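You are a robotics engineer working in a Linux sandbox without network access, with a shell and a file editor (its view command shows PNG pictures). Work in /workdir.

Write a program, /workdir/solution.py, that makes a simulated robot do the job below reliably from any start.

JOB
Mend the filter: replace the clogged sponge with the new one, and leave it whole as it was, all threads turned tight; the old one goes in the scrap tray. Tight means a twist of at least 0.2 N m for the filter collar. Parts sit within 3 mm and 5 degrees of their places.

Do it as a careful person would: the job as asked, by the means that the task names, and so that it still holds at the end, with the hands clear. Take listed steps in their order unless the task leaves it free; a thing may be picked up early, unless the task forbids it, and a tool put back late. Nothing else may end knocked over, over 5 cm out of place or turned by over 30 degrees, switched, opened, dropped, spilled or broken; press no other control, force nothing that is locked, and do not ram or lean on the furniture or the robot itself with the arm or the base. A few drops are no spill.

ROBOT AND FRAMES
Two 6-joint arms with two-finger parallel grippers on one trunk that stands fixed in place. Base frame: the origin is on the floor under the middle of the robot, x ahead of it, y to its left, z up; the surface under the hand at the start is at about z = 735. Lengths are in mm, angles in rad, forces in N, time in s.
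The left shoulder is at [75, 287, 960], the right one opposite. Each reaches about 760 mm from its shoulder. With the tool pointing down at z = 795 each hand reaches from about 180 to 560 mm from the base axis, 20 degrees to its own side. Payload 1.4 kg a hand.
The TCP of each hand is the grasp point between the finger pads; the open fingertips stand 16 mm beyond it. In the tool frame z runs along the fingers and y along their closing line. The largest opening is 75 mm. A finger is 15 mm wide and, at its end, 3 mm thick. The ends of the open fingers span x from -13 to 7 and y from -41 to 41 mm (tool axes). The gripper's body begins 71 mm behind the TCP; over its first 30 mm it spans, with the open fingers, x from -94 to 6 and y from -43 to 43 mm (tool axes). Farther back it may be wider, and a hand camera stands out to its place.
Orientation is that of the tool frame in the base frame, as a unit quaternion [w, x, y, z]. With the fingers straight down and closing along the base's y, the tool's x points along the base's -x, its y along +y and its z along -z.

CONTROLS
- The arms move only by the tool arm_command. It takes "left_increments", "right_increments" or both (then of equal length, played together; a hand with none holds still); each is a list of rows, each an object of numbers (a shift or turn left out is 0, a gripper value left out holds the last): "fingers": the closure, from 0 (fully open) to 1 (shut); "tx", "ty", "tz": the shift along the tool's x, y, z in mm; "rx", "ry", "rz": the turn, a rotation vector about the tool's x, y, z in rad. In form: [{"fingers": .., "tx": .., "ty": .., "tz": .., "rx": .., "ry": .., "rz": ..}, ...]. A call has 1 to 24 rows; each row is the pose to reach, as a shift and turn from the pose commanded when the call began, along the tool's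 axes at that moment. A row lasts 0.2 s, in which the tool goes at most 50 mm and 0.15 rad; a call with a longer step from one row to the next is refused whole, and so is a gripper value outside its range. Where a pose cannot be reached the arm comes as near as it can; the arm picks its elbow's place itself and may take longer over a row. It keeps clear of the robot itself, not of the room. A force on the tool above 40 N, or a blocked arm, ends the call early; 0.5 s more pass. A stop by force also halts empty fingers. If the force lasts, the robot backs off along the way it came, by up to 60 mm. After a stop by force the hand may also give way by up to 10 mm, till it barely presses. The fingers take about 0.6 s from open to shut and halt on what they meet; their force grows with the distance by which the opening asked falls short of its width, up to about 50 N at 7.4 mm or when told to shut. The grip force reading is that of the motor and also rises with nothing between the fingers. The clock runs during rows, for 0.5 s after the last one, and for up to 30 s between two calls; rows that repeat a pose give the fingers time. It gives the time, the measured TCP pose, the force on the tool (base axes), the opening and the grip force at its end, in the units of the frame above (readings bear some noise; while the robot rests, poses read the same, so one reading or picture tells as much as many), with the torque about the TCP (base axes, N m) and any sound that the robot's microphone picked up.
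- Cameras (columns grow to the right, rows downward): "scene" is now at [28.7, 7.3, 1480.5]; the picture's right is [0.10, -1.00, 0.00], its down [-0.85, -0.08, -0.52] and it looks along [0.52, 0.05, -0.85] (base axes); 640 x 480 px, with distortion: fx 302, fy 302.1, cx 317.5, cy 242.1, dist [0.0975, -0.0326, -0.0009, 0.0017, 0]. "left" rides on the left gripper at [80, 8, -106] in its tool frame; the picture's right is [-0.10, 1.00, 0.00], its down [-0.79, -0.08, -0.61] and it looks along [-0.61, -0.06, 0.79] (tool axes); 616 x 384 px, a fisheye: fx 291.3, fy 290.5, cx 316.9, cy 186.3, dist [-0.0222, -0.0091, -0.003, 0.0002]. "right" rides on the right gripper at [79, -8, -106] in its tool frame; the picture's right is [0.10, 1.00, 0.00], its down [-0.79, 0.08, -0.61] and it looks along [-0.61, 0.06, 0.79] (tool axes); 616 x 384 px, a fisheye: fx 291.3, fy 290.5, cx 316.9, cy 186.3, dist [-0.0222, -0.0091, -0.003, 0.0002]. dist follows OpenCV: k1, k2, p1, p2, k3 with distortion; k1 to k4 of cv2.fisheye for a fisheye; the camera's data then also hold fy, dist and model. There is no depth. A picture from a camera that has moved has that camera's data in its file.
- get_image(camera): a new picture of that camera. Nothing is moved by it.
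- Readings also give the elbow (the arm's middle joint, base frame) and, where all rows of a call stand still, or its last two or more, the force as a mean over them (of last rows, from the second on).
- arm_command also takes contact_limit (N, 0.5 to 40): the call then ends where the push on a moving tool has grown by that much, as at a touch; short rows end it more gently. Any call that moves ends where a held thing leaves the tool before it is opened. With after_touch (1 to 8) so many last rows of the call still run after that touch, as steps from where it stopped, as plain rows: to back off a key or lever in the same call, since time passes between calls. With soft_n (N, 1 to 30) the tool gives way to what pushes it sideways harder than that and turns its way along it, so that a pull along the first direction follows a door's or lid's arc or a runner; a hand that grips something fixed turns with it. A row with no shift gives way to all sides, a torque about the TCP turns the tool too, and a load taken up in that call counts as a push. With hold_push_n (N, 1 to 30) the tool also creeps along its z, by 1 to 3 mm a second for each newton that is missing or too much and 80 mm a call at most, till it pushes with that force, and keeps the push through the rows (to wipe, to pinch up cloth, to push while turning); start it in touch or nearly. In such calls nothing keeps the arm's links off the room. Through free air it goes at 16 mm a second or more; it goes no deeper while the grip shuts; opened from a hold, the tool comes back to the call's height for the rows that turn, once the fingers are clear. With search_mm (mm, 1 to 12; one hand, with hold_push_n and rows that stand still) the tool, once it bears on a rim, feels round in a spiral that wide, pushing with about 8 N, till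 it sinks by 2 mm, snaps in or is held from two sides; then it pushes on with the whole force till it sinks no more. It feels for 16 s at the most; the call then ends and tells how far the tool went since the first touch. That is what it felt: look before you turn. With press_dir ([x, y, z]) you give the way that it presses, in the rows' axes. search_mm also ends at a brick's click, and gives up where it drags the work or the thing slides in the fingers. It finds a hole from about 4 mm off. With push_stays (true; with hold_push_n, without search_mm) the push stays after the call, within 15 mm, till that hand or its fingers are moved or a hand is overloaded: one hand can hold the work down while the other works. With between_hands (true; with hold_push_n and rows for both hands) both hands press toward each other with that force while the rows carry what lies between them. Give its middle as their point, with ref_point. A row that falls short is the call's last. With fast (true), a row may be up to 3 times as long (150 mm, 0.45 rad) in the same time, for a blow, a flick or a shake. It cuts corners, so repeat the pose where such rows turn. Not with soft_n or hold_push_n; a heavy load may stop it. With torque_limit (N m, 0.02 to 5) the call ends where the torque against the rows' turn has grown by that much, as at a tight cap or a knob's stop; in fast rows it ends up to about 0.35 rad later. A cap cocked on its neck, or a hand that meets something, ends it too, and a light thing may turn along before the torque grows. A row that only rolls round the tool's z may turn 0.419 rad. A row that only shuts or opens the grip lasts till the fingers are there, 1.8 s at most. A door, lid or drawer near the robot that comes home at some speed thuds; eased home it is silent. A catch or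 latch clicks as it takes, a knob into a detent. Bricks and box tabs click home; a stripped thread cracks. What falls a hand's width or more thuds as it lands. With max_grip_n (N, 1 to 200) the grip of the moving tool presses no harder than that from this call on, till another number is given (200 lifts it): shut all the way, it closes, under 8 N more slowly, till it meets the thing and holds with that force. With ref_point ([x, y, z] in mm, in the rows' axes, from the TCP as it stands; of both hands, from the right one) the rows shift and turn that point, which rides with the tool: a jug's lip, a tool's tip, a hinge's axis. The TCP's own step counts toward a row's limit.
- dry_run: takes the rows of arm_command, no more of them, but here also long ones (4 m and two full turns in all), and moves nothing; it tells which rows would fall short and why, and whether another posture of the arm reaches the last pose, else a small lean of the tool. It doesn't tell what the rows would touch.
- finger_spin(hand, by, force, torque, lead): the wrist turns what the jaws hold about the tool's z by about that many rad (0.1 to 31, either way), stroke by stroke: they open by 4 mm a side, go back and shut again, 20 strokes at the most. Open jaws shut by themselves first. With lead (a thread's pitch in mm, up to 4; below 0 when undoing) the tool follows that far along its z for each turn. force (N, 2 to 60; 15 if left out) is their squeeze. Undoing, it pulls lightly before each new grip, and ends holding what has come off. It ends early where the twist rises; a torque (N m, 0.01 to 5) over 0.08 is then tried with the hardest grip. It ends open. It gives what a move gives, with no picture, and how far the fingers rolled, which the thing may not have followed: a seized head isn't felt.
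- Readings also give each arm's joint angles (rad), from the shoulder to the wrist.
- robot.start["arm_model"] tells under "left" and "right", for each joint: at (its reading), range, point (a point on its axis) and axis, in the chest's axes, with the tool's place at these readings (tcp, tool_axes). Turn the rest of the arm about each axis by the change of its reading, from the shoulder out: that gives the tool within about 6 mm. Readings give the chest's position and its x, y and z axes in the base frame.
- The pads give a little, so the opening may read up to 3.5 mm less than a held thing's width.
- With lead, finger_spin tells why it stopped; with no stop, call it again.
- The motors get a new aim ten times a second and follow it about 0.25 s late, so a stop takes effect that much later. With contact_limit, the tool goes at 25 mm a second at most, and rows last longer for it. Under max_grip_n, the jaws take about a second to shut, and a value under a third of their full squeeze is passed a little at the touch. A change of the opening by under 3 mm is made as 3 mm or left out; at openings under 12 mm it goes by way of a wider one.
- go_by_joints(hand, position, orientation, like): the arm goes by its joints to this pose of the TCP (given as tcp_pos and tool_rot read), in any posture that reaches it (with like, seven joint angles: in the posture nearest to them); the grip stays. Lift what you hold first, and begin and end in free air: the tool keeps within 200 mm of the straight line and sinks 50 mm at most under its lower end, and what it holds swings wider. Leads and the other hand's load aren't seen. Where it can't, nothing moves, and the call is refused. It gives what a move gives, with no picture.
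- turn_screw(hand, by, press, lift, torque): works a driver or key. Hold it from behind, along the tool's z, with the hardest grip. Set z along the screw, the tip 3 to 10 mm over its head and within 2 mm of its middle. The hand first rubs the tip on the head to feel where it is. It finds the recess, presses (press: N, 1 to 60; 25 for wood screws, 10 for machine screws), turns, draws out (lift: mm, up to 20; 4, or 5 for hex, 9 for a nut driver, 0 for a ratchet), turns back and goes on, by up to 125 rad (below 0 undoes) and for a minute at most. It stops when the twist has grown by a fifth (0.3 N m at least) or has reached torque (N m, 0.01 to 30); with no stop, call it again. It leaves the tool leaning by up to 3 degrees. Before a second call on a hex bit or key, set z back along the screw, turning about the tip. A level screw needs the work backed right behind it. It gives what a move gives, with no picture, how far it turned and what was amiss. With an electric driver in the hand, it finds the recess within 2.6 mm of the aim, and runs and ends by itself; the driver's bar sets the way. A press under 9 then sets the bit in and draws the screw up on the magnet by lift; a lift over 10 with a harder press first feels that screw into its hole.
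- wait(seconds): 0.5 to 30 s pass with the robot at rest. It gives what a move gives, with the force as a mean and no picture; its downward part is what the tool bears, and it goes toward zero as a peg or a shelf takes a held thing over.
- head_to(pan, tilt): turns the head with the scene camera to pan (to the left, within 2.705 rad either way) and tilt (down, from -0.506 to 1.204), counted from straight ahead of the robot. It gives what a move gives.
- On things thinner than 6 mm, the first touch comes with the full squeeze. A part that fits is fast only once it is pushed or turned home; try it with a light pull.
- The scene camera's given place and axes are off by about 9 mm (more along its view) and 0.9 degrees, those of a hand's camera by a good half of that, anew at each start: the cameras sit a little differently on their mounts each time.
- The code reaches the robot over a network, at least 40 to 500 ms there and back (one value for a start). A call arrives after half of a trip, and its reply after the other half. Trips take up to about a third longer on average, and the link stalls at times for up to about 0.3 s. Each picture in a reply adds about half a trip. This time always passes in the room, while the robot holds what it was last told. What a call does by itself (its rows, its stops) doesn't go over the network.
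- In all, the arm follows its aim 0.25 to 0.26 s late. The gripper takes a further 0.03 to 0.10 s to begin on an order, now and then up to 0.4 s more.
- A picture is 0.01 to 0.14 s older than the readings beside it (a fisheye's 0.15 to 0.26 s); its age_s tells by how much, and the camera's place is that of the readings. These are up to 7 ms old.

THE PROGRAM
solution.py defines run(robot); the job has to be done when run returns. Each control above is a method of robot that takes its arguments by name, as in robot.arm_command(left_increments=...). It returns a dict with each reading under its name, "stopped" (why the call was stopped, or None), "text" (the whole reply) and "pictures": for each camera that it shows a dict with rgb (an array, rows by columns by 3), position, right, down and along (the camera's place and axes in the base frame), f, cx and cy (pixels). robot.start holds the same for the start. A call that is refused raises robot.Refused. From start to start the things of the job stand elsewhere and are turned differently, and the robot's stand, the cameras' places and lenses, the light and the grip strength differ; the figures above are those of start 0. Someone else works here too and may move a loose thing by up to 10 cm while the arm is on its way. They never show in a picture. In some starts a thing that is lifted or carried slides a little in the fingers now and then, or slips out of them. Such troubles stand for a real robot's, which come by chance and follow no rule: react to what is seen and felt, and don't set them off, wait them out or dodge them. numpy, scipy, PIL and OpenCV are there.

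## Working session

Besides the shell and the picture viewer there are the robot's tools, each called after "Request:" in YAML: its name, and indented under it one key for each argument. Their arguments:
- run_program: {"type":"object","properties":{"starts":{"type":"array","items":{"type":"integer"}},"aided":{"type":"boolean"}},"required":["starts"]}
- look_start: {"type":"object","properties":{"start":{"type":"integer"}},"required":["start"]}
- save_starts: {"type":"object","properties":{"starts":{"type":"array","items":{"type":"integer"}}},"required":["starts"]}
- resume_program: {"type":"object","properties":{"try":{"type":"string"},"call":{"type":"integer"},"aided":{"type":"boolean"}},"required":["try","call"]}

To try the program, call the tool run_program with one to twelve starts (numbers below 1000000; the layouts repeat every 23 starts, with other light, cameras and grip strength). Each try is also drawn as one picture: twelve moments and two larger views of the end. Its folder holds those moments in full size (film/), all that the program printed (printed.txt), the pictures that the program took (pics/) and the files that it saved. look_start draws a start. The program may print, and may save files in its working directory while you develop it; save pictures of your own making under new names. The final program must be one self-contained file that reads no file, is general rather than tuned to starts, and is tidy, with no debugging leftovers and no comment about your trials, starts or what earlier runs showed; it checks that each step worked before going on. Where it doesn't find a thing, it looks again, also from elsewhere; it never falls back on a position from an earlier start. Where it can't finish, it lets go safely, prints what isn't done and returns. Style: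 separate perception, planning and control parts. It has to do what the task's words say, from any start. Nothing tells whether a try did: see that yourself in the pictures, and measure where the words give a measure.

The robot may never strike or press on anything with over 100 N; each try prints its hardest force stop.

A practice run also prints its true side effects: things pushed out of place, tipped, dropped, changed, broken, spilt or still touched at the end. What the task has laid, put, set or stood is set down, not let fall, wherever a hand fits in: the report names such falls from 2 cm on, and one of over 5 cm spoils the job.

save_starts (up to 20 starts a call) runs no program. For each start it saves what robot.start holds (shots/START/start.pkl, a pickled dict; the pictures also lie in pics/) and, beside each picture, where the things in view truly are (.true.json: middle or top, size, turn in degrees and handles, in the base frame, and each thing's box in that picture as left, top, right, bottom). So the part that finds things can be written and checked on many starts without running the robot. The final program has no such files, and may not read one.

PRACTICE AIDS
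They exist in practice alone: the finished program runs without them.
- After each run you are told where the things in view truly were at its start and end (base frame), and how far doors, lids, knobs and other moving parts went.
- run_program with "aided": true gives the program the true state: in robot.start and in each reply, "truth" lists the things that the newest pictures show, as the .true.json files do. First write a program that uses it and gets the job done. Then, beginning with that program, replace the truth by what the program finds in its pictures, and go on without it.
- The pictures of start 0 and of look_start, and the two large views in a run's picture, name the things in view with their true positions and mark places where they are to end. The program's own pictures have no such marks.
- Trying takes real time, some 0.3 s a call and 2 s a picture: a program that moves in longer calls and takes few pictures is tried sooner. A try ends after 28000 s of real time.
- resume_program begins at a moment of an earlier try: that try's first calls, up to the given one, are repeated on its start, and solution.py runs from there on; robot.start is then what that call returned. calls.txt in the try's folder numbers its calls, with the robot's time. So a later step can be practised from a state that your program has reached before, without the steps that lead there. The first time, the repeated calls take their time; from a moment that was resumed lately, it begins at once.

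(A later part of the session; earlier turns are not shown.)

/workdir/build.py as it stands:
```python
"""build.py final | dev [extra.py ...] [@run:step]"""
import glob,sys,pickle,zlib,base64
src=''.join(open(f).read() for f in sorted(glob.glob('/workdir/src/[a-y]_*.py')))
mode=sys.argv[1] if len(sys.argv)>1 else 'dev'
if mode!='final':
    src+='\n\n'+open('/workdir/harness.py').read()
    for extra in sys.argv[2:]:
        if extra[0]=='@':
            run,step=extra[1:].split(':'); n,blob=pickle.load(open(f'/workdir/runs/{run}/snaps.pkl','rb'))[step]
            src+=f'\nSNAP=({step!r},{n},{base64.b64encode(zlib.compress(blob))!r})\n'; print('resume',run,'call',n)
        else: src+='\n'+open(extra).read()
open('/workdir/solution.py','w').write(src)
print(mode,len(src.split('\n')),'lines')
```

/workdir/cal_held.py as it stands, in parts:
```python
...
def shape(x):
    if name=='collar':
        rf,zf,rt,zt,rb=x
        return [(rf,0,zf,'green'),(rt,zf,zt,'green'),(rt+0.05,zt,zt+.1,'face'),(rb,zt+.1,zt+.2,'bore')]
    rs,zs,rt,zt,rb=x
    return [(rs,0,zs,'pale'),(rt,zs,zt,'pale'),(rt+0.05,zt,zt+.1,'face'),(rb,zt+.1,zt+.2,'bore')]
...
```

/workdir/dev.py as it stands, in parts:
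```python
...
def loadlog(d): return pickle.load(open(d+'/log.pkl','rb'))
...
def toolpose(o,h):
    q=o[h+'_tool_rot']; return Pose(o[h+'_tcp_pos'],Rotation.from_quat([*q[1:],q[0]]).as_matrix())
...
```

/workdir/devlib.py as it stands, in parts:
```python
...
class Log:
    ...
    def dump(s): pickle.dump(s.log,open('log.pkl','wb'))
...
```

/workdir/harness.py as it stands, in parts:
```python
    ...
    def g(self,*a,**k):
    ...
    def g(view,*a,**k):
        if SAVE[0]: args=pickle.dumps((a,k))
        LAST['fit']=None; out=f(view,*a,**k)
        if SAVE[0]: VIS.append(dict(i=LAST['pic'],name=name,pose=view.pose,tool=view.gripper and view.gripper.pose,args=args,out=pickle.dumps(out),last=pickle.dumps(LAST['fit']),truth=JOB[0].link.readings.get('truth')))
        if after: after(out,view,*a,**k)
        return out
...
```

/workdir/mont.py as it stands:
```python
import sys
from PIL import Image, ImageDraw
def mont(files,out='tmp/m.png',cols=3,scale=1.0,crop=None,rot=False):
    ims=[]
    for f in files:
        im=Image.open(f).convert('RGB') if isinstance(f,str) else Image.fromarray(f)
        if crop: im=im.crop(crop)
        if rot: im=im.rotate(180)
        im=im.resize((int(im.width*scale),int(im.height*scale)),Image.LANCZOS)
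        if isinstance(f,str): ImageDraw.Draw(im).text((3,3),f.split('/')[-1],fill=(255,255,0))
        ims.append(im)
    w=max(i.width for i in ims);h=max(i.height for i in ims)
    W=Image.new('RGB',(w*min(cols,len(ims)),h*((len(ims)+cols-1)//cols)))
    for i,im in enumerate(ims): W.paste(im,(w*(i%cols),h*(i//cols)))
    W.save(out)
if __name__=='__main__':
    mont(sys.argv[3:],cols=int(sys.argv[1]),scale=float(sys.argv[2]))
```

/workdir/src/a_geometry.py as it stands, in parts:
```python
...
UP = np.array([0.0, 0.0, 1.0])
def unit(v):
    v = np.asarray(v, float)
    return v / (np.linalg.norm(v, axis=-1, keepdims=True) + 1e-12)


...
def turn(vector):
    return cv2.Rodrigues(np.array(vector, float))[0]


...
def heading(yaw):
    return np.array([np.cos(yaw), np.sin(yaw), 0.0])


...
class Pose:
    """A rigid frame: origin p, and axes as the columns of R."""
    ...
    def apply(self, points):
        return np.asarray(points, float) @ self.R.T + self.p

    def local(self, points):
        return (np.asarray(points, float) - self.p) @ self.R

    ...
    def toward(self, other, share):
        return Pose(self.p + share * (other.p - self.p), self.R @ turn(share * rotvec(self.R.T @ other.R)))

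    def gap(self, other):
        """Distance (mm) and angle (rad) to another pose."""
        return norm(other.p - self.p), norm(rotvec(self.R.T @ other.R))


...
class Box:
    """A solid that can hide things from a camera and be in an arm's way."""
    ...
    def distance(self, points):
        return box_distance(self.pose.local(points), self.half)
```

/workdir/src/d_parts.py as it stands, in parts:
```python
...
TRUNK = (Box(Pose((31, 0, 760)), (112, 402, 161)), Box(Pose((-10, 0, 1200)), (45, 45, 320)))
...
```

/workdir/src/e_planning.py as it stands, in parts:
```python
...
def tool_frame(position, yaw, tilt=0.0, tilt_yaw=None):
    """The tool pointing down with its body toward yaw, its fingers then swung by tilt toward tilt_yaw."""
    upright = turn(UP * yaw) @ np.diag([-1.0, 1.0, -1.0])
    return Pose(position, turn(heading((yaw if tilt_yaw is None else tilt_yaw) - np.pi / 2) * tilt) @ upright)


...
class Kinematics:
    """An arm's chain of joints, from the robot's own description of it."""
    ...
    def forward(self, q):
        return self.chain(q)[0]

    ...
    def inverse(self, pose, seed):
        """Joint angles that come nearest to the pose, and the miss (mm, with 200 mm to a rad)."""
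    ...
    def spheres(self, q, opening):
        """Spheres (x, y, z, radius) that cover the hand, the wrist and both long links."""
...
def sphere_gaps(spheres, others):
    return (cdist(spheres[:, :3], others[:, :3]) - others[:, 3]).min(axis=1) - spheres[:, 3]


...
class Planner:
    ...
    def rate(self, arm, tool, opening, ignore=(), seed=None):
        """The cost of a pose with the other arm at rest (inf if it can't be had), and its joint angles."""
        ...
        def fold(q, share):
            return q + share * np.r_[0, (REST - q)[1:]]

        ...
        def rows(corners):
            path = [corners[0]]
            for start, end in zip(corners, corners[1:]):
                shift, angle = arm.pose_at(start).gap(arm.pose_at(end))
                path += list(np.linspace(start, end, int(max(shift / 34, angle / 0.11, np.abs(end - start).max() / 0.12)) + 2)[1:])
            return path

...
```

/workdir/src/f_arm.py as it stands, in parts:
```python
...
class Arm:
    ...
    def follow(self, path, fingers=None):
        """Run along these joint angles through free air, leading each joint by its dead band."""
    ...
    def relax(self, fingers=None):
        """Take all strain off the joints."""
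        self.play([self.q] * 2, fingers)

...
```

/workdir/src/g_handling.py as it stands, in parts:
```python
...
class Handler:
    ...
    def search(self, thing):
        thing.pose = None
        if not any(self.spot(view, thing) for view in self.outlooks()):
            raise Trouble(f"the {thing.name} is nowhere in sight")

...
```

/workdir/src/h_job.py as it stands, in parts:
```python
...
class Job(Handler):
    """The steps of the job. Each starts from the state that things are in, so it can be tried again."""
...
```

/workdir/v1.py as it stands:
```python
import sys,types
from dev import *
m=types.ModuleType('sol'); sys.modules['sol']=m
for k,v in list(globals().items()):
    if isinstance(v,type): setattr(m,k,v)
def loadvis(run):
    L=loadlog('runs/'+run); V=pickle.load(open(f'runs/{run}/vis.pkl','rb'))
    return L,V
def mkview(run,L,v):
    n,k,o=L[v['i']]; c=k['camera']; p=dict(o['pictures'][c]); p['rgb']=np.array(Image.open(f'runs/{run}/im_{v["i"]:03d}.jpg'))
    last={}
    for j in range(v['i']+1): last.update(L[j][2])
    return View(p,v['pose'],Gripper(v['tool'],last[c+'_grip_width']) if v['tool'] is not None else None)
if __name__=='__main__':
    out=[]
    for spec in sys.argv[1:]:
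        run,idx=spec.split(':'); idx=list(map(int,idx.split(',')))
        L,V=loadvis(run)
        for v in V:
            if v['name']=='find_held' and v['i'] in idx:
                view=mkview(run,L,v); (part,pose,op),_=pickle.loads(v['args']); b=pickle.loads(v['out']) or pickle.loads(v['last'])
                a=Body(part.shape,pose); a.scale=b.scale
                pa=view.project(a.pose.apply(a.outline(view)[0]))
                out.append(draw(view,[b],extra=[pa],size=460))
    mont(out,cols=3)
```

```bash
cd /workdir; cat > an12.py <<'EOF'
from dev import *
import re
for d in sorted(glob.glob('runs/0[12]*')):
    try: L=loadlog(d)
    except Exception: continue
    st=L[0][2]
    if 'arm_model' not in st: continue
    K={h:Kinematics(st['arm_model'][h],Pose(st['chest position'],np.array(st['chest axes']).T)) for h in ('left','right')}
    mins=[]
    for i,(n,k,o) in enumerate(L):
        if 'time' not in o or i==0: continue
        for h in K:
            if h+'_increments' not in k: continue
            kk=K[h]; q=kk.inverse(toolpose(o,h),np.array(o[h+'_joint angles'])[kk.used])[0]
            S=kk.spheres(q,o[h+'_grip_width']); g=TRUNK[0].distance(S[:,:3])-S[:,3]; j=g.argmin()
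            body="robot's body" in o['text']
            if body or g[j]<22: print(d[5:],i,h,'BODY' if body else 'ok  ',round(g[j],1),j,len(S),S[j].round(),kk.forward(q).local(S[j,:3]).round(), re.findall(r'short by.*?rad',o['text']))
EOF
./py an12.py | head -60
```

```text
014_start0 164 left ok   21.9 82 83 [126. 262. 995.  52.] [ 242.  320. -181.] []
014_start0 165 left ok   21.7 82 83 [126. 262. 995.  52.] [ 241.  319. -180.] []
014_start0 166 left ok   21.1 82 83 [121. 253. 994.  52.] [ 248. -313. -149.] []
014_start0 169 left ok   19.8 82 83 [121. 253. 993.  52.] [ 252. -315. -158.] []
014_start0 170 left ok   19.2 82 83 [121. 252. 992.  52.] [ 251. -316. -164.] []
014_start0 171 left ok   18.3 82 83 [122. 252. 991.  52.] [ 254. -315. -166.] []
014_start0 172 left ok   18.3 82 83 [122. 252. 991.  52.] [ 254. -315. -166.] []
014_start0 173 left ok   18.0 82 83 [122. 252. 991.  52.] [ 253. -316. -167.] []
014_start0 174 left ok   9.5 82 83 [127. 253. 983.  52.] [ 405.  -14. -233.] []
014_start0 175 left ok   6.0 82 83 [128. 253. 979.  52.] [ 405.  -15. -217.] []
014_start0 176 left ok   0.7 82 83 [130. 252. 974.  52.] [ 404.  -16. -198.] []
014_start0 177 left ok   -4.2 82 83 [130. 251. 969.  52.] [ 403.  -15. -204.] []
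014_start0 178 left ok   -2.3 82 83 [130. 252. 971.  52.] [ 404.  -14. -225.] []
014_start0 179 left ok   6.7 82 83 [126. 249. 980.  52.] [ 260. -324. -196.] []
014_start0 182 left ok   -1.9 82 83 [127. 248. 971.  52.] [ 257. -324. -159.] []
014_start0 183 left ok   4.7 82 83 [126. 249. 978.  52.] [ 257. -326. -169.] []
014_start0 184 left ok   0.4 82 83 [127. 248. 973.  52.] [ 254. -324. -147.] []
014_start0 185 left ok   2.8 82 83 [126. 248. 976.  52.] [ 255. -325. -151.] []
014_start0 186 left ok   1.6 82 83 [126. 248. 975.  52.] [ 257. -326. -163.] []
014_start0 187 left ok   5.3 82 83 [132. 258. 978.  52.] [ 253.  328. -155.] []
014_start0 188 left ok   8.4 82 83 [131. 258. 981.  52.] [ 253.  330. -165.] []
014_start0 189 left ok   8.8 82 83 [131. 258. 982.  52.] [ 251.  329. -160.] []
014_start0 190 left ok   6.2 82 83 [132. 258. 979.  52.] [ 251.  329. -154.] []
014_start0 191 left ok   5.7 82 83 [132. 258. 979.  52.] [ 251.  329. -155.] []
014_start0 192 left ok   21.6 82 83 [120. 253. 995.  52.] [ 255. -323. -154.] []
014_start0 195 left ok   12.8 82 83 [124. 250. 986.  52.] [ 272. -319. -256.] []
014_start0 196 left ok   8.8 82 83 [125. 249. 982.  52.] [ 254. -333. -225.] ['short by 20.0 mm and 0.087 rad']
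014_start0 197 left ok   10.6 82 83 [124. 250. 984.  52.] [ 255. -334. -246.] []
014_start0 198 left ok   9.4 82 83 [125. 249. 982.  52.] [ 253. -335. -249.] []
014_start0 199 left ok   8.2 82 83 [125. 249. 981.  52.] [ 256. -330. -224.] []
014_start0 200 left ok   7.2 82 83 [125. 249. 980.  52.] [ 257. -331. -232.] []
014_start0 201 left ok   12.0 82 83 [124. 250. 985.  52.] [ 254. -332. -229.] []
014_start0 202 left ok   9.6 82 83 [125. 250. 983.  52.] [ 254. -332. -237.] []
014_start0 203 left ok   9.4 82 83 [125. 250. 982.  52.] [ 253. -332. -232.] []
018_start2 11 left ok   0.1 42 83 [ 156. -159.  919.   13.] [-92. -31. -73.] []
018_start2 33 left ok   12.8 61 83 [ 186. -117.  936.   33.] [ -44.   -0. -148.] []
019_start18 175 left ok   12.8 82 83 [129. 258. 986.  52.] [ 312.    0. -496.] []
019_start18 177 left ok   12.0 82 83 [129. 258. 985.  52.] [ 292.    1. -513.] []
019_start18 178 left ok   10.9 82 83 [130. 257. 984.  52.] [ 282.    3. -524.] []
019_start18 179 left ok   10.8 82 83 [130. 257. 984.  52.] [ 283.    1. -524.] []
019_start18 180 left ok   10.6 82 83 [130. 257. 984.  52.] [ 282.    1. -524.] []
019_start18 182 left ok   10.5 82 83 [130. 257. 984.  52.] [ 281.    0. -526.] []
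019_start18 183 left ok   10.5 82 83 [130. 257. 984.  52.] [ 283.   -1. -524.] []
019_start18 184 left ok   10.3 82 83 [130. 257. 983.  52.] [ 282.    1. -525.] []
019_start18 186 left ok   10.3 82 83 [130. 257. 983.  52.] [ 282.    1. -526.] []
019_start18 187 left ok   10.2 82 83 [130. 257. 983.  52.] [ 284.    2. -524.] []
019_start18 189 left ok   10.2 82 83 [130. 257. 983.  52.] [ 284.    2. -524.] []
019_start18 190 left ok   7.4 82 83 [131. 257. 980.  52.] [ 372.   -5. -398.] []
019_start2 32 left ok   12.3 61 83 [ 185. -115.  939.   33.] [ -44.   -0. -148.] []
019_start6 48 left ok   20.5 37 83 [176.  95. 930.  14.] [-88. -43. -56.] []
019_start6 50 left ok   18.4 37 83 [175.  95. 917.  14.] [-88. -43. -56.] []
019_start6 51 left ok   18.4 37 83 [175.  95. 917.  14.] [-88. -43. -56.] []
019_start6 53 left ok   10.4 68 83 [154. 203. 951.  22.] [  86.    0. -113.] []
019_start6 61 left ok   18.2 37 83 [175.  94. 919.  14.] [-88. -43. -56.] []
019_start6 63 left ok   12.3 68 83 [152. 202. 954.  22.] [  86.   -0. -113.] []
019_start6 71 left ok   9.9 37 83 [167.  85. 919.  14.] [-88. -43. -56.] []
019_start6 72 left ok   16.9 37 83 [174.  83. 920.  14.] [-88. -35. -56.] []
019_start6 73 left ok   10.9 68 83 [146. 195. 954.  22.] [  86.   -0. -113.] []
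019_start6 79 left ok   20.3 37 83 [171.  85. 940.  14.] [-88. -43. -56.] []
019_start6 81 left ok   8.1 37 83 [165.  82. 919.  14.] [-88. -43. -56.] []Exception ignored on flushing sys.stdout:
BrokenPipeError: [Errno 32] Broken pipe
```

```bash
cd /workdir; ./py an12.py > tmp/o.txt; grep BODY tmp/o.txt; grep -v ' 82 83' tmp/o.txt | grep ok | sort -k5 -n | head -20; ./py mont.py 2 1.0 runs/021_start51/im_163.jpg runs/021_start51/im_001.jpg 2>&1 | tail -1; ls runs/021_start51/im_0[01]* runs/021_start51/film | tr '\n' ' '
```

```text
021_start48 15 left BODY -2.1 68 83 [163. -26. 868.  22.] [  86.   -0. -113.] ['short by 7.0 mm and 0.035 rad']
021_start51 165 right BODY 18.5 15 83 [ 145. -434.  928.   14.] [-26.  50. -56.] ['short by 5.0 mm and 0.035 rad']
021_start51 173 right BODY 21.9 19 83 [ 144. -428.  872.    4.] [  2. -39.  12.] ['short by 3.0 mm and 0.017 rad']
021_start51 180 right BODY 22.2 19 83 [ 143. -428.  871.    4.] [  2. -39.  12.] ['short by 5.0 mm and 0.017 rad']
021_start57 471 left BODY 51.6 82 83 [  79.  272. 1025.   52.] [ 158.   31. -415.] ['short by 3.0 mm and 0.017 rad']
021_start57 476 left BODY 46.9 68 83 [212.  59. 906.  22.] [  86.   -0. -113.] ['short by 23.0 mm and 0.017 rad']
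021_start57 484 left ok   -12.7 71 83 [162. 181. 938.  38.] [ -52.  -51. -221.] []
021_start57 485 left ok   -11.9 71 83 [162. 180. 939.  38.] [ -52.  -51. -221.] []
021_start57 483 left ok   -11.1 71 83 [166. 176. 935.  38.] [ -52.  -51. -222.] []
021_start57 482 left ok   -2.6 71 83 [167. 176. 947.  38.] [ -52.  -49. -223.] []
021_start48 13 left ok   -2.1 68 83 [163. -25. 872.  22.] [  86.   -0. -113.] []
021_start48 16 left ok   -0.2 68 83 [165. -28. 879.  22.] [  86.   -0. -113.] []
018_start2 11 left ok   0.1 42 83 [ 156. -159.  919.   13.] [-92. -31. -73.] []
021_start57 481 left ok   1.3 71 83 [168. 174. 951.  38.] [ -52.  -48. -224.] []
021_start48 11 left ok   5.0 68 83 [170. -14. 921.  22.] [  86.   -0. -113.] []
019_start6 111 left ok   6.7 37 83 [163.  75. 925.  14.] [-88. -43. -56.] []
019_start6 91 left ok   6.8 37 83 [164.  80. 921.  14.] [-88. -43. -56.] []
021_start51 178 right ok   7.8 19 83 [ 151. -393.  929.    4.] [  2. -39.  12.] []
019_start6 101 left ok   8.0 37 83 [165.  78. 924.  14.] [-88. -43. -56.] []
019_start6 81 left ok   8.1 37 83 [165.  82. 919.  14.] [-88. -43. -56.] []
021_start51 171 right ok   9.5 20 83 [ 152. -397.  931.    4.] [ -4. -39.  12.] []
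021_start51 162 right ok   9.6 20 83 [ 156. -395.  926.    4.] [ -4. -39.  12.] []
019_start6 71 left ok   9.9 37 83 [167.  85. 919.  14.] [-88. -43. -56.] []
021_start51 86 right ok   10.1 68 83 [ 139. -223.  953.   22.] [  86.   -0. -113.] []
019_start6 83 left ok   10.2 68 83 [144. 191. 953.  22.] [  86.   -0. -113.] []
021_start51 176 right ok   10.2 20 83 [ 151. -393.  932.    4.] [ -4. -39.  12.] []
FileNotFoundError: [Errno 2] No such file or directory: 'runs/021_start51/im_001.jpg'
runs/021_start51/im_005.jpg runs/021_start51/im_007.jpg runs/021_start51/im_011.jpg runs/021_start51/im_013.jpg runs/021_start51/im_015.jpg runs/021_start51/im_019.jpg  runs/021_start51/film: 00_0s.png 01_23s.png 02_51s.png 03_70s.png 04_95s.png 05_122s.png 06_156s.png 07_198s.png 08_250s.png 09_297s.png 10_349s.png 11_399s.png 
```

```bash
cd /workdir; cat > x_probe.py <<'EOF'
def _probe(self):
    self.fold(); out=[]
    arm=self.arms[1]
    goal=self.planner.rate(arm,tool_frame((330,-500,930),-0.8,0.25),75.0)[1]
    arm.follow(np.linspace(arm.q,goal,20)[1:],75.0)
    K=arm.kinematics; arm.relax()
    rng=np.random.default_rng(1); n=0
    while n<260:
        # a free pose, and one that is inside the modelled plate
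        tgt=np.array([rng.uniform(40,170),rng.uniform(-470,-100) if n%3==0 else rng.uniform(-470,-370),rng.uniform(770,900)])
        yaw=rng.uniform(-np.pi,np.pi); tilt=rng.uniform(-0.5,0.8); d=unit(heading(rng.uniform(-1.7,0.2))+UP*rng.choice([0,0,0.8]))
        qs=[]; q=None; ok=True
        for s in np.arange(200,-1,-10):
            T=tool_frame(tgt+d*s,yaw,tilt)
            q,miss=K.inverse(T,goal if q is None else q)
            m=np.minimum(q-K.limits[:,0],K.limits[:,1]-q).min()
            S=K.spheres(q,75.0)[:-4]; g=(TRUNK[0].distance(S[:,:3])-S[:,3]).min()
            if miss>1 or m<0.05: ok=False; break
            qs.append((s,g,q))
            if g<-15: break
        if not ok or qs[0][1]<45 or qs[-1][1]>-10: continue
        a=max(i for i,x in enumerate(qs) if x[1]>=45)
        path=list(np.linspace(arm.q,qs[0][2],7)[1:])+[qs[a][2],qs[-1][2]]
        try: r=self.link.robot.dry_run(right_increments=arm.rows(path,None))
        except Exception as e: print('ref',e); n+=1; continue
        out.append((qs[a][2],qs[-1][2],r['text'])); n+=1
        if n<6: print(r['text'])
    pickle.dump((out,K),open('probe.pkl','wb'))
Job.run=_probe
EOF
./py build.py dev x_probe.py
```

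```text
dev 2359 lines
```

Request:
run_program:
  starts: [5]

```text
start 5: the program ran to its end; ended at 103 s after 266 calls; force stops 0; side effects: none; picture: runs/022_start5/film.png
truly, at the start (base frame, mm): filter foot middle [237.0, -197.0, 805.0], turned -156.0 degrees; filter collar middle [237.0, -197.0, 842.0], turned -156.0 degrees; lift tube middle [237.0, -197.0, 895.0], turned -156.0 degrees; clogged sponge middle [237.0, -197.0, 809.0], turned -156.0 degrees; airlift scrap top [453.0, -172.0, 748.0], turned -135.0 degrees; filter work board middle [361.0, -335.0, 739.0], turned -135.0 degrees; filter leaflet middle [474.0, -447.0, 877.0], turned -135.0 degrees; scrap tray middle [453.0, -172.0, 755.0], turned -135.0 degrees
truly, at the end (base frame, mm): filter foot middle [237.0, -197.0, 805.0], turned -156.0 degrees; new sponge middle [169.0, -448.0, 769.0], turned 60.0 degrees; filter collar middle [237.0, -197.0, 842.0], turned -156.0 degrees; lift tube middle [237.0, -197.0, 895.0], turned -156.0 degrees; clogged sponge middle [237.0, -197.0, 809.0], turned -156.0 degrees; airlift scrap top [453.0, -172.0, 748.0], turned -135.0 degrees; filter leaflet middle [474.0, -447.0, 877.0], turned -135.0 degrees; filter work board middle [361.0, -335.0, 739.0], turned -135.0 degrees; scrap tray middle [453.0, -172.0, 755.0], turned -135.0 degrees
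right hand would fall short: row 8 (row 8: the arm would meet the robot's body; short by 50.0 mm and 0.0 rad; no clear posture reaches the last pose from here)
right hand would fall short: row 8 (row 8: the arm would meet the robot's body; short by 47.0 mm and 0.0 rad; no clear posture reaches the last pose from here)
every row is in reach
right hand would fall short: row 8 (row 8: the arm would meet the robot's body; short by 39.0 mm and 0.0 rad; no clear posture reaches the last pose from here; it does with the tool turned by [-0.297, 0.436, 0.0] rad about the base axes)
every row is in reach
```

```bash
cd /workdir; cat > an13.py <<'EOF'
from v1 import *
import re,collections
out,K=pickle.load(open('runs/022_start5/probe.pkl','rb')); rows=[]; free=[]
print(collections.Counter(re.sub(r'[-\d.]+','N',t)[:110] for a,b,t in out).most_common(12))
for a,b,t in out:
    A,B=K.forward(a),K.forward(b); m=re.search(r"fall short: row 8 \(row 8: the arm would meet the robot's body; short by ([\d.]+) mm",t)
    if m: q=K.inverse(B.toward(A,float(m.group(1))/A.gap(B)[0]),a)[0]
    elif t.startswith('every'): q=b
    else: continue
    S=K.spheres(q,75.0)[:-4]; g=TRUNK[0].distance(S[:,:3])-S[:,3]; j=g.argmin()
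    (rows if m else free).append([g[j],j,*S[j]])
R=np.array(rows); print(len(R),np.percentile(R[:,0],[0,10,50,90,100])); np.set_printoptions(precision=0)
print(R[np.argsort(-R[:,0])][:30]); print('free',len(free)); print(np.array(free)[:25])
for lo,hi,n in ((0,38,'finger'),(38,58,'body'),(58,63,'wrist'),(63,69,'camera'),(69,90,'links')):
    m=(R[:,1]>=lo)&(R[:,1]<hi); print(n,m.sum(),m.any() and np.percentile(R[m,0],[0,25,50,75,100]))
pickle.dump((R,np.array(free)),open('tmp/pr.pkl','wb'))
EOF
./py an13.py
```

```text
[("right hand would fall short: row N (row N: the arm would meet the robot's body; short by N mm and N rad; no cl", 184), ('every row is in reach', 74), ("right hand would fall short: row N, N (row N: the arm would meet the robot's body; short by N mm and N rad; no", 1), ("right hand would fall short: row N, N (row N: the arm would meet the robot's body; short by N mm and N rad; an", 1)]
184 [-18.07 -12.35   6.68  26.42  48.74]
[[  49.   68.   74. -353.  992.   22.]
 [  38.    0.  167. -436.  849.    4.]
 [  37.    0.  159. -440.  838.    4.]
 [  35.    0.  102. -441.  847.    4.]
 [  31.   70.   31. -464.  956.   40.]
 [  30.   33.  108. -446.  906.   14.]
 [  30.    7.  179. -411.  872.    8.]
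 [  29.    2.  174. -417.  817.    5.]
 [  29.   14.   33. -445.  870.   14.]
 [  28.   70.  190. -388.  971.   40.]
 [  28.   19.  148. -434.  762.    4.]
 [  28.   14.  120. -443.  929.   14.]
 [  28.    2.  172. -412.  933.    5.]
 [  28.   33.  132. -444.  885.   14.]
 [  28.   26.  178. -409.  925.    8.]
 [  27.    2.  173. -204.  934.    5.]
 [  27.   70.  127. -421.  985.   40.]
 [  27.   68.  133. -355.  970.   22.]
 [  26.   15.  156. -440.  880.   14.]
 [  26.   70.  141. -422.  984.   40.]
 [  26.    2.  170. -416.  868.    5.]
 [  25.   70.  121. -426.  982.   40.]
 [  25.   68.  187. -356.  939.   22.]
 [  25.   70.   68. -467.  902.   40.]
 [  25.   68.  148. -449.  859.   22.]
 [  24.   70.  120. -417.  983.   40.]
 [  24.   15.  158. -437.  887.   14.]
 [  24.   14.  113. -440.  883.   14.]
 [  24.   33.  148. -439.  920.   14.]
 [  24.   14.  111. -440.  915.   14.]]
free 74
[[ -21.   25.  128. -387.  902.    6.]
 [ -15.   29.  109. -395.  917.   11.]
 [ -16.    9.   92. -387.  913.    8.]
 [ -18.   28.  124. -392.  902.    8.]
 [ -17.   68.  148. -303.  905.   22.]
 [ -15.   68.  150. -401.  900.   22.]
 [ -18.   70.  120. -414.  939.   40.]
 [ -22.   68.  143. -345.  879.   22.]
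 [ -19.   18.  138. -115.  905.   14.]
 [ -16.   20.  114. -384.  909.    4.]
 [ -17.   68.   88. -407.  919.   22.]
 [ -18.   68.  116. -406.  921.   22.]
 [ -16.    6.  111. -392.  906.    6.]
 [ -15.    0.  132. -382.  877.    4.]
 [ -19.   16.  131. -397.  904.   14.]
 [ -18.   23.   88. -390.  909.    6.]
 [ -16.   10.  129. -395.  916.   11.]
 [ -16.   68.  141. -364.  927.   22.]
 [ -18.   23.  105. -389.  909.    6.]
 [ -15.   21.  133. -386.  900.    5.]
 [ -19.   68.  127. -405.  915.   22.]
 [ -24.    0.  123. -365.  867.    4.]
 [ -21.   68.  144. -389.  918.   22.]
 [ -15.   19.  120. -389.  910.    4.]
 [ -21.   26.   92. -389.  907.    8.]]
finger 117 [-17.  -4.   7.  17.  38.]
body 0 False
wrist 0 False
camera 36 [-18.  -2.   6.  15.  49.]
links 31 [-18.  -1.   8.  22.  31.]
```

```bash
cd /workdir; ./py mont.py 2 1.0 runs/021_start51/film/11_399s.png runs/021_start51/im_163.jpg
```

```text
(no output)
```

View /workdir/tmp/m.png

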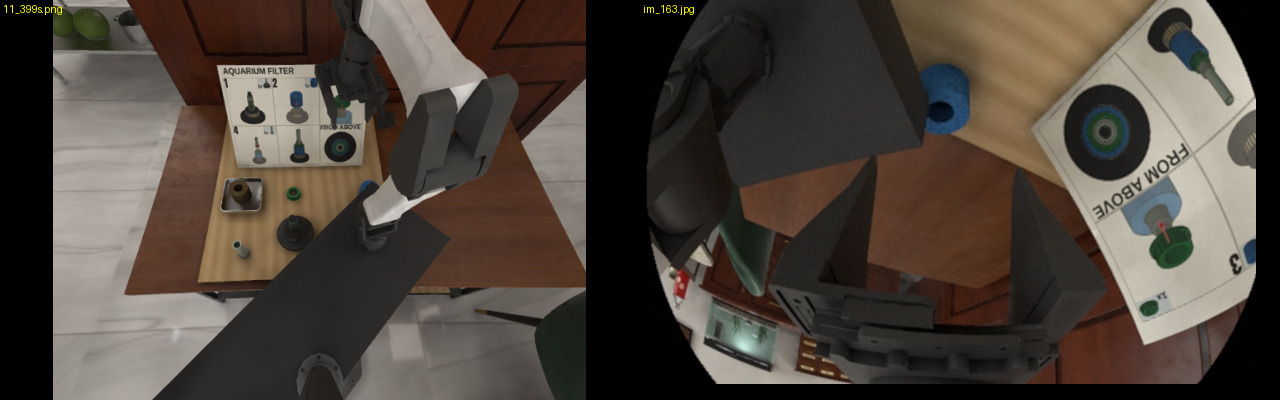

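```bash
cd /workdir; cat > an14.py <<'EOF'
from v1 import *
import re,collections
out,K=pickle.load(open('runs/022_start5/probe.pkl','rb')); rows=[]
for a,b,t in out:
    A,B=K.forward(a),K.forward(b); m=re.search(r"fall short: row 8 \(row 8: the arm would meet the robot's body; short by ([\d.]+) mm",t)
    if m: s=float(m.group(1)); q=K.inverse(B.toward(A,s/A.gap(B)[0]),a)[0]
    elif t.startswith('every'): q=b; s=-1
    else: continue
    T=K.forward(q); S=K.spheres(q,75.0)[:-4]; g=TRUNK[0].distance(S[:,:3])-S[:,3]; j=g.argmin()
    rows.append([s,A.gap(B)[0],g[j],j,*S[j,:3],*T.p,*TRUNK[0].distance(T.apply([(0,0,0),(-20,0,-50),(-44,0,-100),(80,0,-110)]))])
R=np.array(rows); np.set_printoptions(precision=0)
print(R[R[:,0]>=0][:45]); print(R[R[:,0]<0][:14])
im=np.full((500,1400,3),255,np.uint8)
for r in R:
    c=(0,160,0) if r[0]<0 else (255,0,0)
    cv2.circle(im,(int((r[5]+500)*2),int(500-r[4]*2)),3,c,-1); cv2.circle(im,(int(900+r[4]*2),int((1020-r[6])*1.8)),3,c,-1)
cv2.rectangle(im,(200,220),(880,500),(0,0,0)); cv2.rectangle(im,(900,int(101*1.8)),(1180,500),(0,0,0))
Image.fromarray(im).save('tmp/m.png')
EOF
./py an14.py
```

```text
[[  50.   70.   28.   33.  132. -444.  885.  173. -474.  829.   78.   88.  103.   87.]
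 [  47.  100.   15.   70.   86. -428.  969.  116. -509.  791.  107.  105.  102.  143.]
 [  39.   70.   15.    0.  162. -217.  869.  186. -247.  881.   43.   67.  106.   81.]
 [  52.   90.   22.    0.  169. -397.  862.  144. -426.  874.   24.   45.   87.   69.]
 [  54.  110.   11.   70.  112. -442.  953.  159. -454.  784.   54.   77.  106.   35.]
 [  51.   80.   21.   33.  159. -434.  891.  181. -479.  835.   86.   87.   94.  127.]
 [  53.  120.    8.   14.  165. -200.  918.  200. -237.  862.   57.   70.   95.   52.]
 [  67.  110.   12.    7.  141. -421.  928.  113. -457.  906.   55.   64.  106.   45.]
 [  51.   70.   30.    7.  179. -411.  872.  200. -453.  852.   76.   90.  119.  101.]
 [  32.   90.    2.   13.  109. -415.  920.   87. -474.  874.   72.   68.   85.  117.]
 [   7.  100.  -16.   68.  105. -208.  927.  192. -242.  820.   49.   65.   84.    3.]
 [  51.   90.   27.   70.  127. -421.  985.  133. -500.  816.   98.   94.   92.  121.]
 [  41.   70.   17.   33.  148. -433.  900.  186. -475.  850.   85.   83.   92.  117.]
 [  71.  110.   14.   14.  171. -405.  919.  186. -454.  863.   67.   75.   98.   95.]
 [  30.  120.   -8.   26.  110. -402.  916.  155. -402.  893.   12.   29.   83.   52.]
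 [   6.   70.  -15.   68.  141.  -68.  928.  209. -136.  824.   66.   77.   91.    5.]
 [  47.   70.   25.   70.   68. -467.  902.   82. -580.  773.  178.  171.  167.   58.]
 [  12.  100.   -7.   10.  142. -321.  925.  189. -328.  885.   46.   50.   82.   81.]
 [  11.  110.  -14.   70.  130. -400.  947.  166. -460.  788.   63.   70.   82.   12.]
 [  85.  170.    0.   68.  131. -354.  943.  186. -455.  859.   68.   73.   94.   21.]
 [  18.   90.   -8.    7.  143. -140.  908.  186. -153.  887.   43.   46.   86.   32.]
 [ 109.  150.   12.   33.  168. -409.  891.  217. -421.  835.   76.   78.   86.   99.]
 [  87.  180.    5.   68.   65. -382.  948.  129. -487.  877.   85.   85.  108.   26.]
 [  24.   70.    3.   14.  112. -417.  928.   63. -450.  881.   48.   65.   88.  104.]
 [   6.   80.  -18.   70.  165. -261.  922.  266. -198.  796.  123.  116.  112.   38.]
 [  25.   80.   -3.   34.  153. -402.  923.  205. -371.  871.   62.   61.   78.   94.]
 [  53.  110.    1.   70.  162. -414.  956.  166. -468.  787.   70.   82.  100.   58.]
 [  31.   80.    6.   68.  171. -401.  864.  283. -459.  797.  151.  148.  149.   34.]
 [  38.   90.    3.   14.  147. -417.  928.  164. -468.  875.   69.   65.   87.  126.]
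 [  44.  110.   -4.   70.  129. -427.  947.   95. -506.  784.  104.  101.   98.  111.]
 [  54.  120.   10.   70.  162. -389.  967.  215. -447.  798.   85.   89.   96.  102.]
 [  18.   70.   -3.   22.  145. -329.  922.  182. -347.  924.   39.   62.  108.  143.]
 [  48.   70.   25.   68.  148. -449.  859.  202. -565.  798.  173.  168.  167.   53.]
 [  49.   90.   15.   68.  148. -434.  938.  200. -393.  812.   57.   79.  104.   33.]
 [  56.   90.   24.   15.  158. -437.  887.  156. -495.  831.   94.   89.   90.  130.]
 [  27.   70.   11.   14.  144. -427.  917.  129. -479.  865.   77.   76.   92.  109.]
 [  39.   90.   10.   68.  136. -434.  867.  124. -542.  776.  140.  149.  161.   39.]
 [  34.  100.    1.    0.  115. -372.  926.  125. -410.  938.   18.   71.  126.   93.]
 [  41.   90.    4.   33.  159. -411.  923.  200. -441.  868.   69.   69.   90.  125.]
 [  10.   80.  -10.   18.  147.  -78.  901.  207. -170.  864.   64.   61.   66.   96.]
 [  19.   90.   -7.   26.   74. -403.  914.  111. -428.  891.   26.   45.   92.   76.]
 [  50.   70.   29.    2.  174. -417.  817.  203. -445.  820.   73.   91.  122.   79.]
 [  61.  100.   21.   70.  142. -426.  977.  184. -493.  813.   99.  102.  107.   99.]
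 [  85.  120.   30.   33.  108. -446.  906.  159. -456.  850.   56.   75.  103.   60.]
 [  21.   80.   -4.   14.  153. -395.  907.  191. -434.  854.   58.   55.   69.   79.]]
[[  -1.   90.  -21.   25.  128. -387.  902.  155. -423.  889.   24.   32.   80.  124.]
 [  -1.   70.  -15.   29.  109. -395.  917.  156. -412.  881.   16.   19.   70.   24.]
 [  -1.   90.  -16.    9.   92. -387.  913.   92. -444.  905.   42.   26.   56.  131.]
 [  -1.  100.  -18.   28.  124. -392.  902.  166. -424.  879.   32.   30.   69.  119.]
 [  -1.   80.  -17.   68.  148. -303.  905.  235. -412.  878.   92.   81.   93.    9.]
 [  -1.   70.  -15.   68.  150. -401.  900.  203. -457.  781.   82.  105.  133.   11.]
 [  -1.   90.  -18.   70.  120. -414.  939.  110. -515.  779.  113.  107.  103.   87.]
 [  -1.  120.  -22.   68.  143. -345.  879.  169. -457.  796.   61.   66.   74.    2.]
 [  -1.   80.  -19.   18.  138. -115.  905.  240. -148.  863.   97.   79.   66.  154.]
 [  -1.   80.  -16.   20.  114. -384.  909.  131. -419.  921.   17.   53.   96.  132.]
 [  -1.   70.  -17.   68.   88. -407.  919.   58. -485.  805.   83.  103.  126.   10.]
 [  -1.   70.  -18.   68.  116. -406.  921.  100. -482.  802.   80.  103.  130.   10.]
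 [  -1.   80.  -16.    6.  111. -392.  906.  113. -436.  891.   34.   42.   86.   87.]
 [  -1.   70.  -15.    0.  132. -382.  877.  146. -419.  888.   17.   42.   92.  102.]]
```

View /workdir/tmp/m.png

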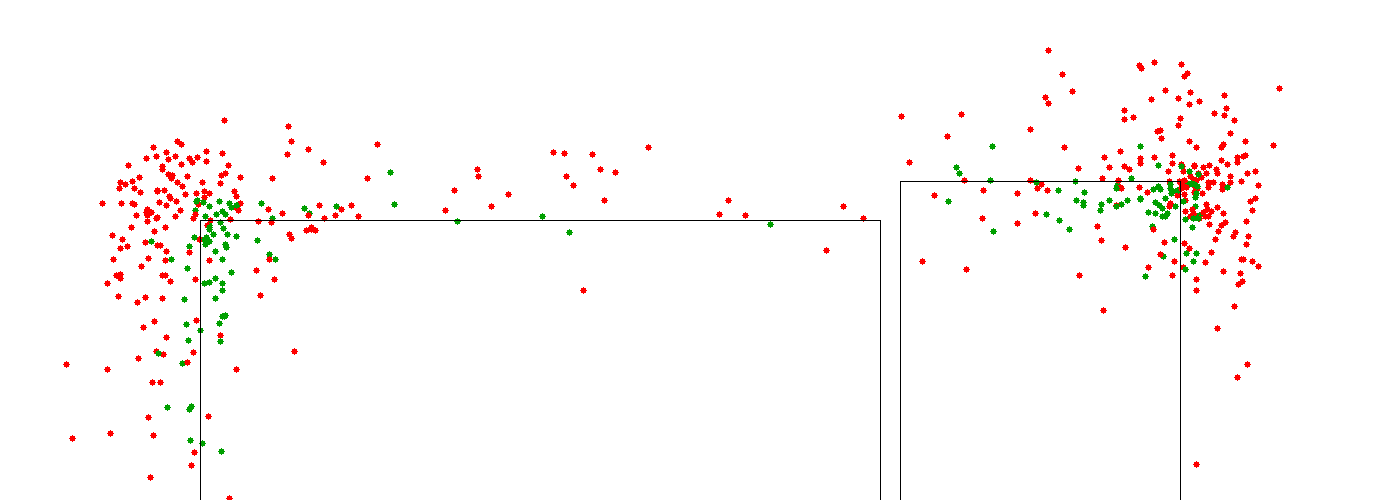

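```bash
cd /workdir; cat > an15.py <<'EOF'
from dev import *
import re
def rowsof(run,i,h):
    L=loadlog('runs/'+run); st=L[0][2]; K=Kinematics(st['arm_model'][h],Pose(st['chest position'],np.array(st['chest axes']).T))
    j=max(x for x in range(i) if 'time' in L[x][2]); o=L[j][2]
    T=toolpose(o,h); q=K.inverse(T,np.array(o[h+'_joint angles'])[K.used])[0]
    print(run,i,L[i][1].keys(),o[h+'_grip_width'],L[i][2][h+'_grip_width'])
    for n,r in enumerate(L[i][1][h+'_increments']):
        P=T*Pose([r['tx'],r['ty'],r['tz']],turn([r['rx'],r['ry'],r['rz']])); q=K.inverse(P,q)[0]
        S=K.spheres(q,L[i][2][h+'_grip_width']); g=TRUNK[0].distance(S[:-4,:3])-S[:-4,3]; j=g.argmin()
        own=sphere_gaps(S[:69],np.vstack([S[-4:],[*K.shoulder,45],[*(K.shoulder-UP*30),45]])).min()
        print(n+1,P.p.round(),q,round(g[j],1),j,'own',round(own))
    print(toolpose(L[i][2],h).p)
rowsof('021_start51',165,'right'); rowsof('021_start51',173,'right'); rowsof('021_start48',15,'left')
EOF
./py an15.py
```

```text
021_start51 165 dict_keys(['right_increments']) 74.8 74.8
1 [ 145. -495.  965.] [-1.14 -0.19  2.04  1.18  1.45 -0.61] 66.7 0 own 72
2 [ 145. -494.  951.] [-1.14 -0.18  2.09  1.14  1.42 -0.72] 58.2 0 own 79
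3 [ 145. -493.  937.] [-1.14 -0.18  2.14  1.11  1.4  -0.82] 51.8 0 own 87
4 [ 145. -492.  923.] [-1.14 -0.17  2.19  1.07  1.38 -0.93] 46.3 4 own 97
5 [ 145. -490.  910.] [-1.14 -0.16  2.23  1.03  1.36 -1.03] 39.7 7 own 100
6 [ 146. -487.  897.] [-1.14 -0.15  2.28  0.99  1.33 -1.14] 33.7 10 own 101
7 [ 147. -483.  884.] [-1.14 -0.15  2.33  0.96  1.31 -1.25] 27.4 11 own 100
8 [ 147. -479.  871.] [-1.14 -0.14  2.38  0.92  1.29 -1.35] 20.1 15 own 94
9 [ 149. -474.  859.] [-1.14 -0.13  2.43  0.88  1.27 -1.46] 11.5 15 own 89
10 [ 150. -468.  848.] [-1.14 -0.13  2.47  0.85  1.24 -1.56] 3.5 16 own 85
11 [ 151. -462.  837.] [-1.14 -0.12  2.52  0.81  1.22 -1.67] -5.7 16 own 79
12 [ 153. -454.  826.] [-1.14 -0.11  2.57  0.77  1.2  -1.77] -14.0 16 own 71
13 [ 153. -454.  826.] [-1.14 -0.11  2.57  0.77  1.2  -1.77] -14.0 16 own 71
14 [ 153. -454.  826.] [-1.14 -0.11  2.57  0.77  1.2  -1.77] -14.0 16 own 71
15 [ 154. -458.  831.] [-1.13 -0.13  2.55  0.79  1.21 -1.76] -12.1 16 own 75
[ 149.4 -480.5  863.9]
021_start51 173 dict_keys(['right_increments']) 74.8 74.8
1 [ 192. -406.  967.] [-0.66 -0.39  2.16  1.33  1.84  1.3 ] 33.4 19 own 59
2 [ 192. -406.  987.] [-0.66 -0.38  2.08  1.41  1.84  1.31] 52.8 19 own 61
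3 [ 191. -406. 1007.] [-0.67 -0.37  2.    1.48  1.83  1.31] 72.1 19 own 65
4 [ 204. -426.  981.] [-0.77 -0.27  2.04  1.36  1.76  1.22] 52.1 19 own 77
5 [ 201. -429.  963.] [-0.83 -0.22  2.08  1.31  1.72  1.18] 36.5 19 own 76
6 [ 196. -430.  945.] [-0.88 -0.18  2.12  1.27  1.68  1.13] 21.9 19 own 75
7 [ 193. -440.  919.] [-0.98 -0.08  2.16  1.19  1.6   1.05] 19.0 21 own 83
8 [ 186. -447.  893.] [-1.09  0.02  2.2   1.1   1.52  0.96] 21.3 19 own 92
9 [ 178. -451.  869.] [-1.2   0.12  2.24  1.02  1.44  0.88] 22.0 19 own 97
10 [ 169. -453.  845.] [-1.3   0.22  2.28  0.93  1.37  0.79] 21.1 19 own 88
11 [ 159. -450.  824.] [-1.41  0.32  2.32  0.85  1.29  0.7 ] 17.0 19 own 80
12 [ 159. -450.  824.] [-1.41  0.32  2.32  0.85  1.29  0.7 ] 17.0 19 own 80
13 [ 159. -450.  824.] [-1.41  0.32  2.32  0.85  1.29  0.7 ] 17.0 19 own 80
14 [ 160. -455.  828.] [-1.4   0.3   2.31  0.86  1.3   0.71] 21.7 19 own 82
[ 176.9 -451.2  877.7]
021_start48 15 dict_keys(['left_increments']) 0.0 0.0
1 [274. -89. 806.] [1.28 0.75 1.61 0.5  2.24 0.3 ] -5.6 68 own 220
2 [274. -89. 806.] [1.28 0.75 1.61 0.5  2.24 0.3 ] -5.6 68 own 220
3 [275. -88. 798.] [1.27 0.78 1.59 0.52 2.22 0.32] -5.0 68 own 219
4 [275. -87. 791.] [1.26 0.8  1.56 0.55 2.2  0.34] -4.4 68 own 218
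5 [276. -85. 784.] [1.25 0.83 1.54 0.57 2.18 0.35] -3.9 68 own 217
6 [276. -85. 784.] [1.25 0.83 1.54 0.57 2.18 0.35] -3.9 68 own 217
7 [276. -85. 784.] [1.25 0.83 1.54 0.57 2.18 0.35] -3.9 68 own 217
8 [275. -86. 788.] [1.26 0.81 1.55 0.55 2.2  0.34] -4.3 68 own 218
[278.2 -91.3 816.6]
```

```bash
cd /workdir; cat > x_probe.py <<'EOF'
def _probe(self):
    self.fold(); out=[]
    arm=self.arms[1]
    goal=self.planner.rate(arm,tool_frame((330,-500,930),-0.8,0.25),75.0)[1]
    arm.follow(np.linspace(arm.q,goal,20)[1:],75.0)
    K=arm.kinematics; arm.relax()
    rng=np.random.default_rng(2); n=0
    while n<400:
        tgt=np.array([rng.uniform(60,160),rng.uniform(-470,-100) if n%3==0 else rng.uniform(-440,-370),rng.uniform(770,900)])
        yaw=rng.uniform(-np.pi,np.pi); tilt=rng.uniform(-0.6,0.8); d=unit(heading(rng.uniform(-1.7,0.2)))
        qs=[]; q=None; ok=True
        for s in np.arange(200,-60,-5):
            T=tool_frame(tgt+d*s,yaw,tilt)
            q,miss=K.inverse(T,goal if q is None else q)
            m=np.minimum(q-K.limits[:,0],K.limits[:,1]-q).min()
            S=K.spheres(q,75.0)[:-4]; g=(TRUNK[0].distance(S[:,:3])-S[:,3]).min()
            if miss>1 or m<0.03: break
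            qs.append((s,g,q))
            if g<-25: break
        if not qs or qs[0][1]<45 or qs[-1][1]>5: continue
        a=max(i for i,x in enumerate(qs) if x[1]>=45); fine=[x[2] for x in qs[a:a+19]]
        path=list(np.linspace(arm.q,qs[0][2],6)[1:])+fine
        try: r=self.link.robot.dry_run(right_increments=arm.rows(path,None))
        except Exception as e: print('ref',e); n+=1; continue
        out.append((fine,r['text'])); n+=1
    pickle.dump((out,K),open('probe.pkl','wb'))
Job.run=_probe
EOF
./py build.py dev x_probe.py
```

```text
dev 2357 lines
```

Request:
run_program:
  starts: [5]

```text
start 5: the program ran to its end; ended at 155 s after 406 calls; force stops 0; side effects: none; picture: runs/023_start5/film.png
truly, at the start (base frame, mm): filter foot middle [237.0, -197.0, 805.0], turned -156.0 degrees; filter collar middle [237.0, -197.0, 842.0], turned -156.0 degrees; lift tube middle [237.0, -197.0, 895.0], turned -156.0 degrees; clogged sponge middle [237.0, -197.0, 809.0], turned -156.0 degrees; airlift scrap top [453.0, -172.0, 748.0], turned -135.0 degrees; filter work board middle [361.0, -335.0, 739.0], turned -135.0 degrees; filter leaflet middle [474.0, -447.0, 877.0], turned -135.0 degrees; scrap tray middle [453.0, -172.0, 755.0], turned -135.0 degrees
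truly, at the end (base frame, mm): filter foot middle [237.0, -197.0, 805.0], turned -156.0 degrees; new sponge middle [169.0, -448.0, 769.0], turned 60.0 degrees; filter collar middle [237.0, -197.0, 842.0], turned -156.0 degrees; lift tube middle [237.0, -197.0, 895.0], turned -156.0 degrees; clogged sponge middle [237.0, -197.0, 809.0], turned -156.0 degrees; airlift scrap top [453.0, -172.0, 748.0], turned -135.0 degrees; filter leaflet middle [474.0, -447.0, 877.0], turned -135.0 degrees; filter work board middle [361.0, -335.0, 739.0], turned -135.0 degrees; scrap tray middle [453.0, -172.0, 755.0], turned -135.0 degrees
```

```bash
cd /workdir; cat > an14.py <<'EOF'
from v1 import *
import re,collections
from scipy.optimize import minimize
out,K=pickle.load(open('runs/023_start5/probe.pkl','rb')); stops=[]; free=[]
for fine,t in out:
    m=re.search(r"\(row (\d+): the arm would meet the robot's body; short by ([\d.]+) mm",t)
    if m and int(m.group(1))>6: k=int(m.group(1))-6; stops.append((fine[k]+fine[k-1])/2)
    elif t.startswith('every'): free.append(fine[-1])
print(len(stops),len(free))
SS=np.array([K.spheres(q,75.0)[:-4] for q in stops]); SF=np.array([K.spheres(q,75.0)[:-4] for q in free])
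def gaps(S,box): return (box.distance(S[...,:3].reshape(-1,3)).reshape(S.shape[:2])-S[...,3])
g=gaps(SS,TRUNK[0]); print('stop gap',np.percentile(g.min(1),[0,5,25,50,75,95,100])); print('free',np.percentile(gaps(SF,TRUNK[0]).min(1),[0,25,50,100]))
j=g.argmin(1)
for lo,hi,n in ((0,38,'finger'),(38,58,'body'),(58,63,'wrist'),(63,69,'camera'),(69,90,'links')):
    m=(j>=lo)&(j<hi); print(n,m.sum(),m.any() and np.percentile(g.min(1)[m],[0,25,50,75,100]))
def box(x): return Box(Pose((x[0]-100,x[1]+400,(x[2]+x[3])/2)),(100,400,abs(x[2]-x[3])/2))
G=np.digitize(np.arange(SS.shape[1]),[38,58,63,69])
def loss(x):
    m=x[4:][G]; a=(gaps(SS,box(x))-m).min(1); b=(gaps(SF,box(x))-m).min(1)
    return np.abs(a).sum()+np.maximum(-b,0).sum()
for z in (905,800):
    r=minimize(loss,[143,-402,921,z,0,0,0,0,0],method='Powell'); x=r.x; print(x,r.fun/len(SS),np.percentile((gaps(SS,box(x))-x[4:][G]).min(1),[0,5,25,50,75,95,100]))
im=np.full((500,1400,3),255,np.uint8)
for S,c in ((SS,(255,0,0)),(SF,(0,160,0))):
    for s,gg in zip(S,gaps(S,TRUNK[0])):
        p=s[gg.argmin()]; p=p[:3]
        cv2.circle(im,(int((p[1]+500)*2),int(500-p[0]*2)),3,c,-1); cv2.circle(im,(int(900+p[0]*2),int((1020-p[2])*1.8)),3,c,-1)
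cv2.rectangle(im,(200,220),(880,500),(0,0,0)); cv2.rectangle(im,(900,int(101*1.8)),(1180,500),(0,0,0))
Image.fromarray(im).save('tmp/m.png')
EOF
./py an14.py
```

```text
280 120
stop gap [-26.1  -20.09   0.13  11.37  20.26  32.2   36.54]
free [-29.67 -25.47 -16.02  24.67]
finger 168 [-26.1    0.1   12.17  21.4   35.55]
body 3 [12.43 17.53 22.64 24.51 26.38]
wrist 0 False
camera 50 [-25.51   0.73   9.03  19.59  36.54]
links 59 [-19.6   -3.21   8.78  17.28  29.42]
[ 243.56 -550.36  895.94  894.72  -10.58  -29.96  -27.18  -19.78  -36.04] 3.660430421293309 [-6.19 -4.71 -2.22  0.72  4.24  8.42 19.14]
[ 152.62 -422.87  854.85  648.91    9.75    0.      0.     -3.93    2.29] 3.8832898464065115 [-16.95  -4.45  -1.83   0.04   2.    12.52  73.7 ]
```

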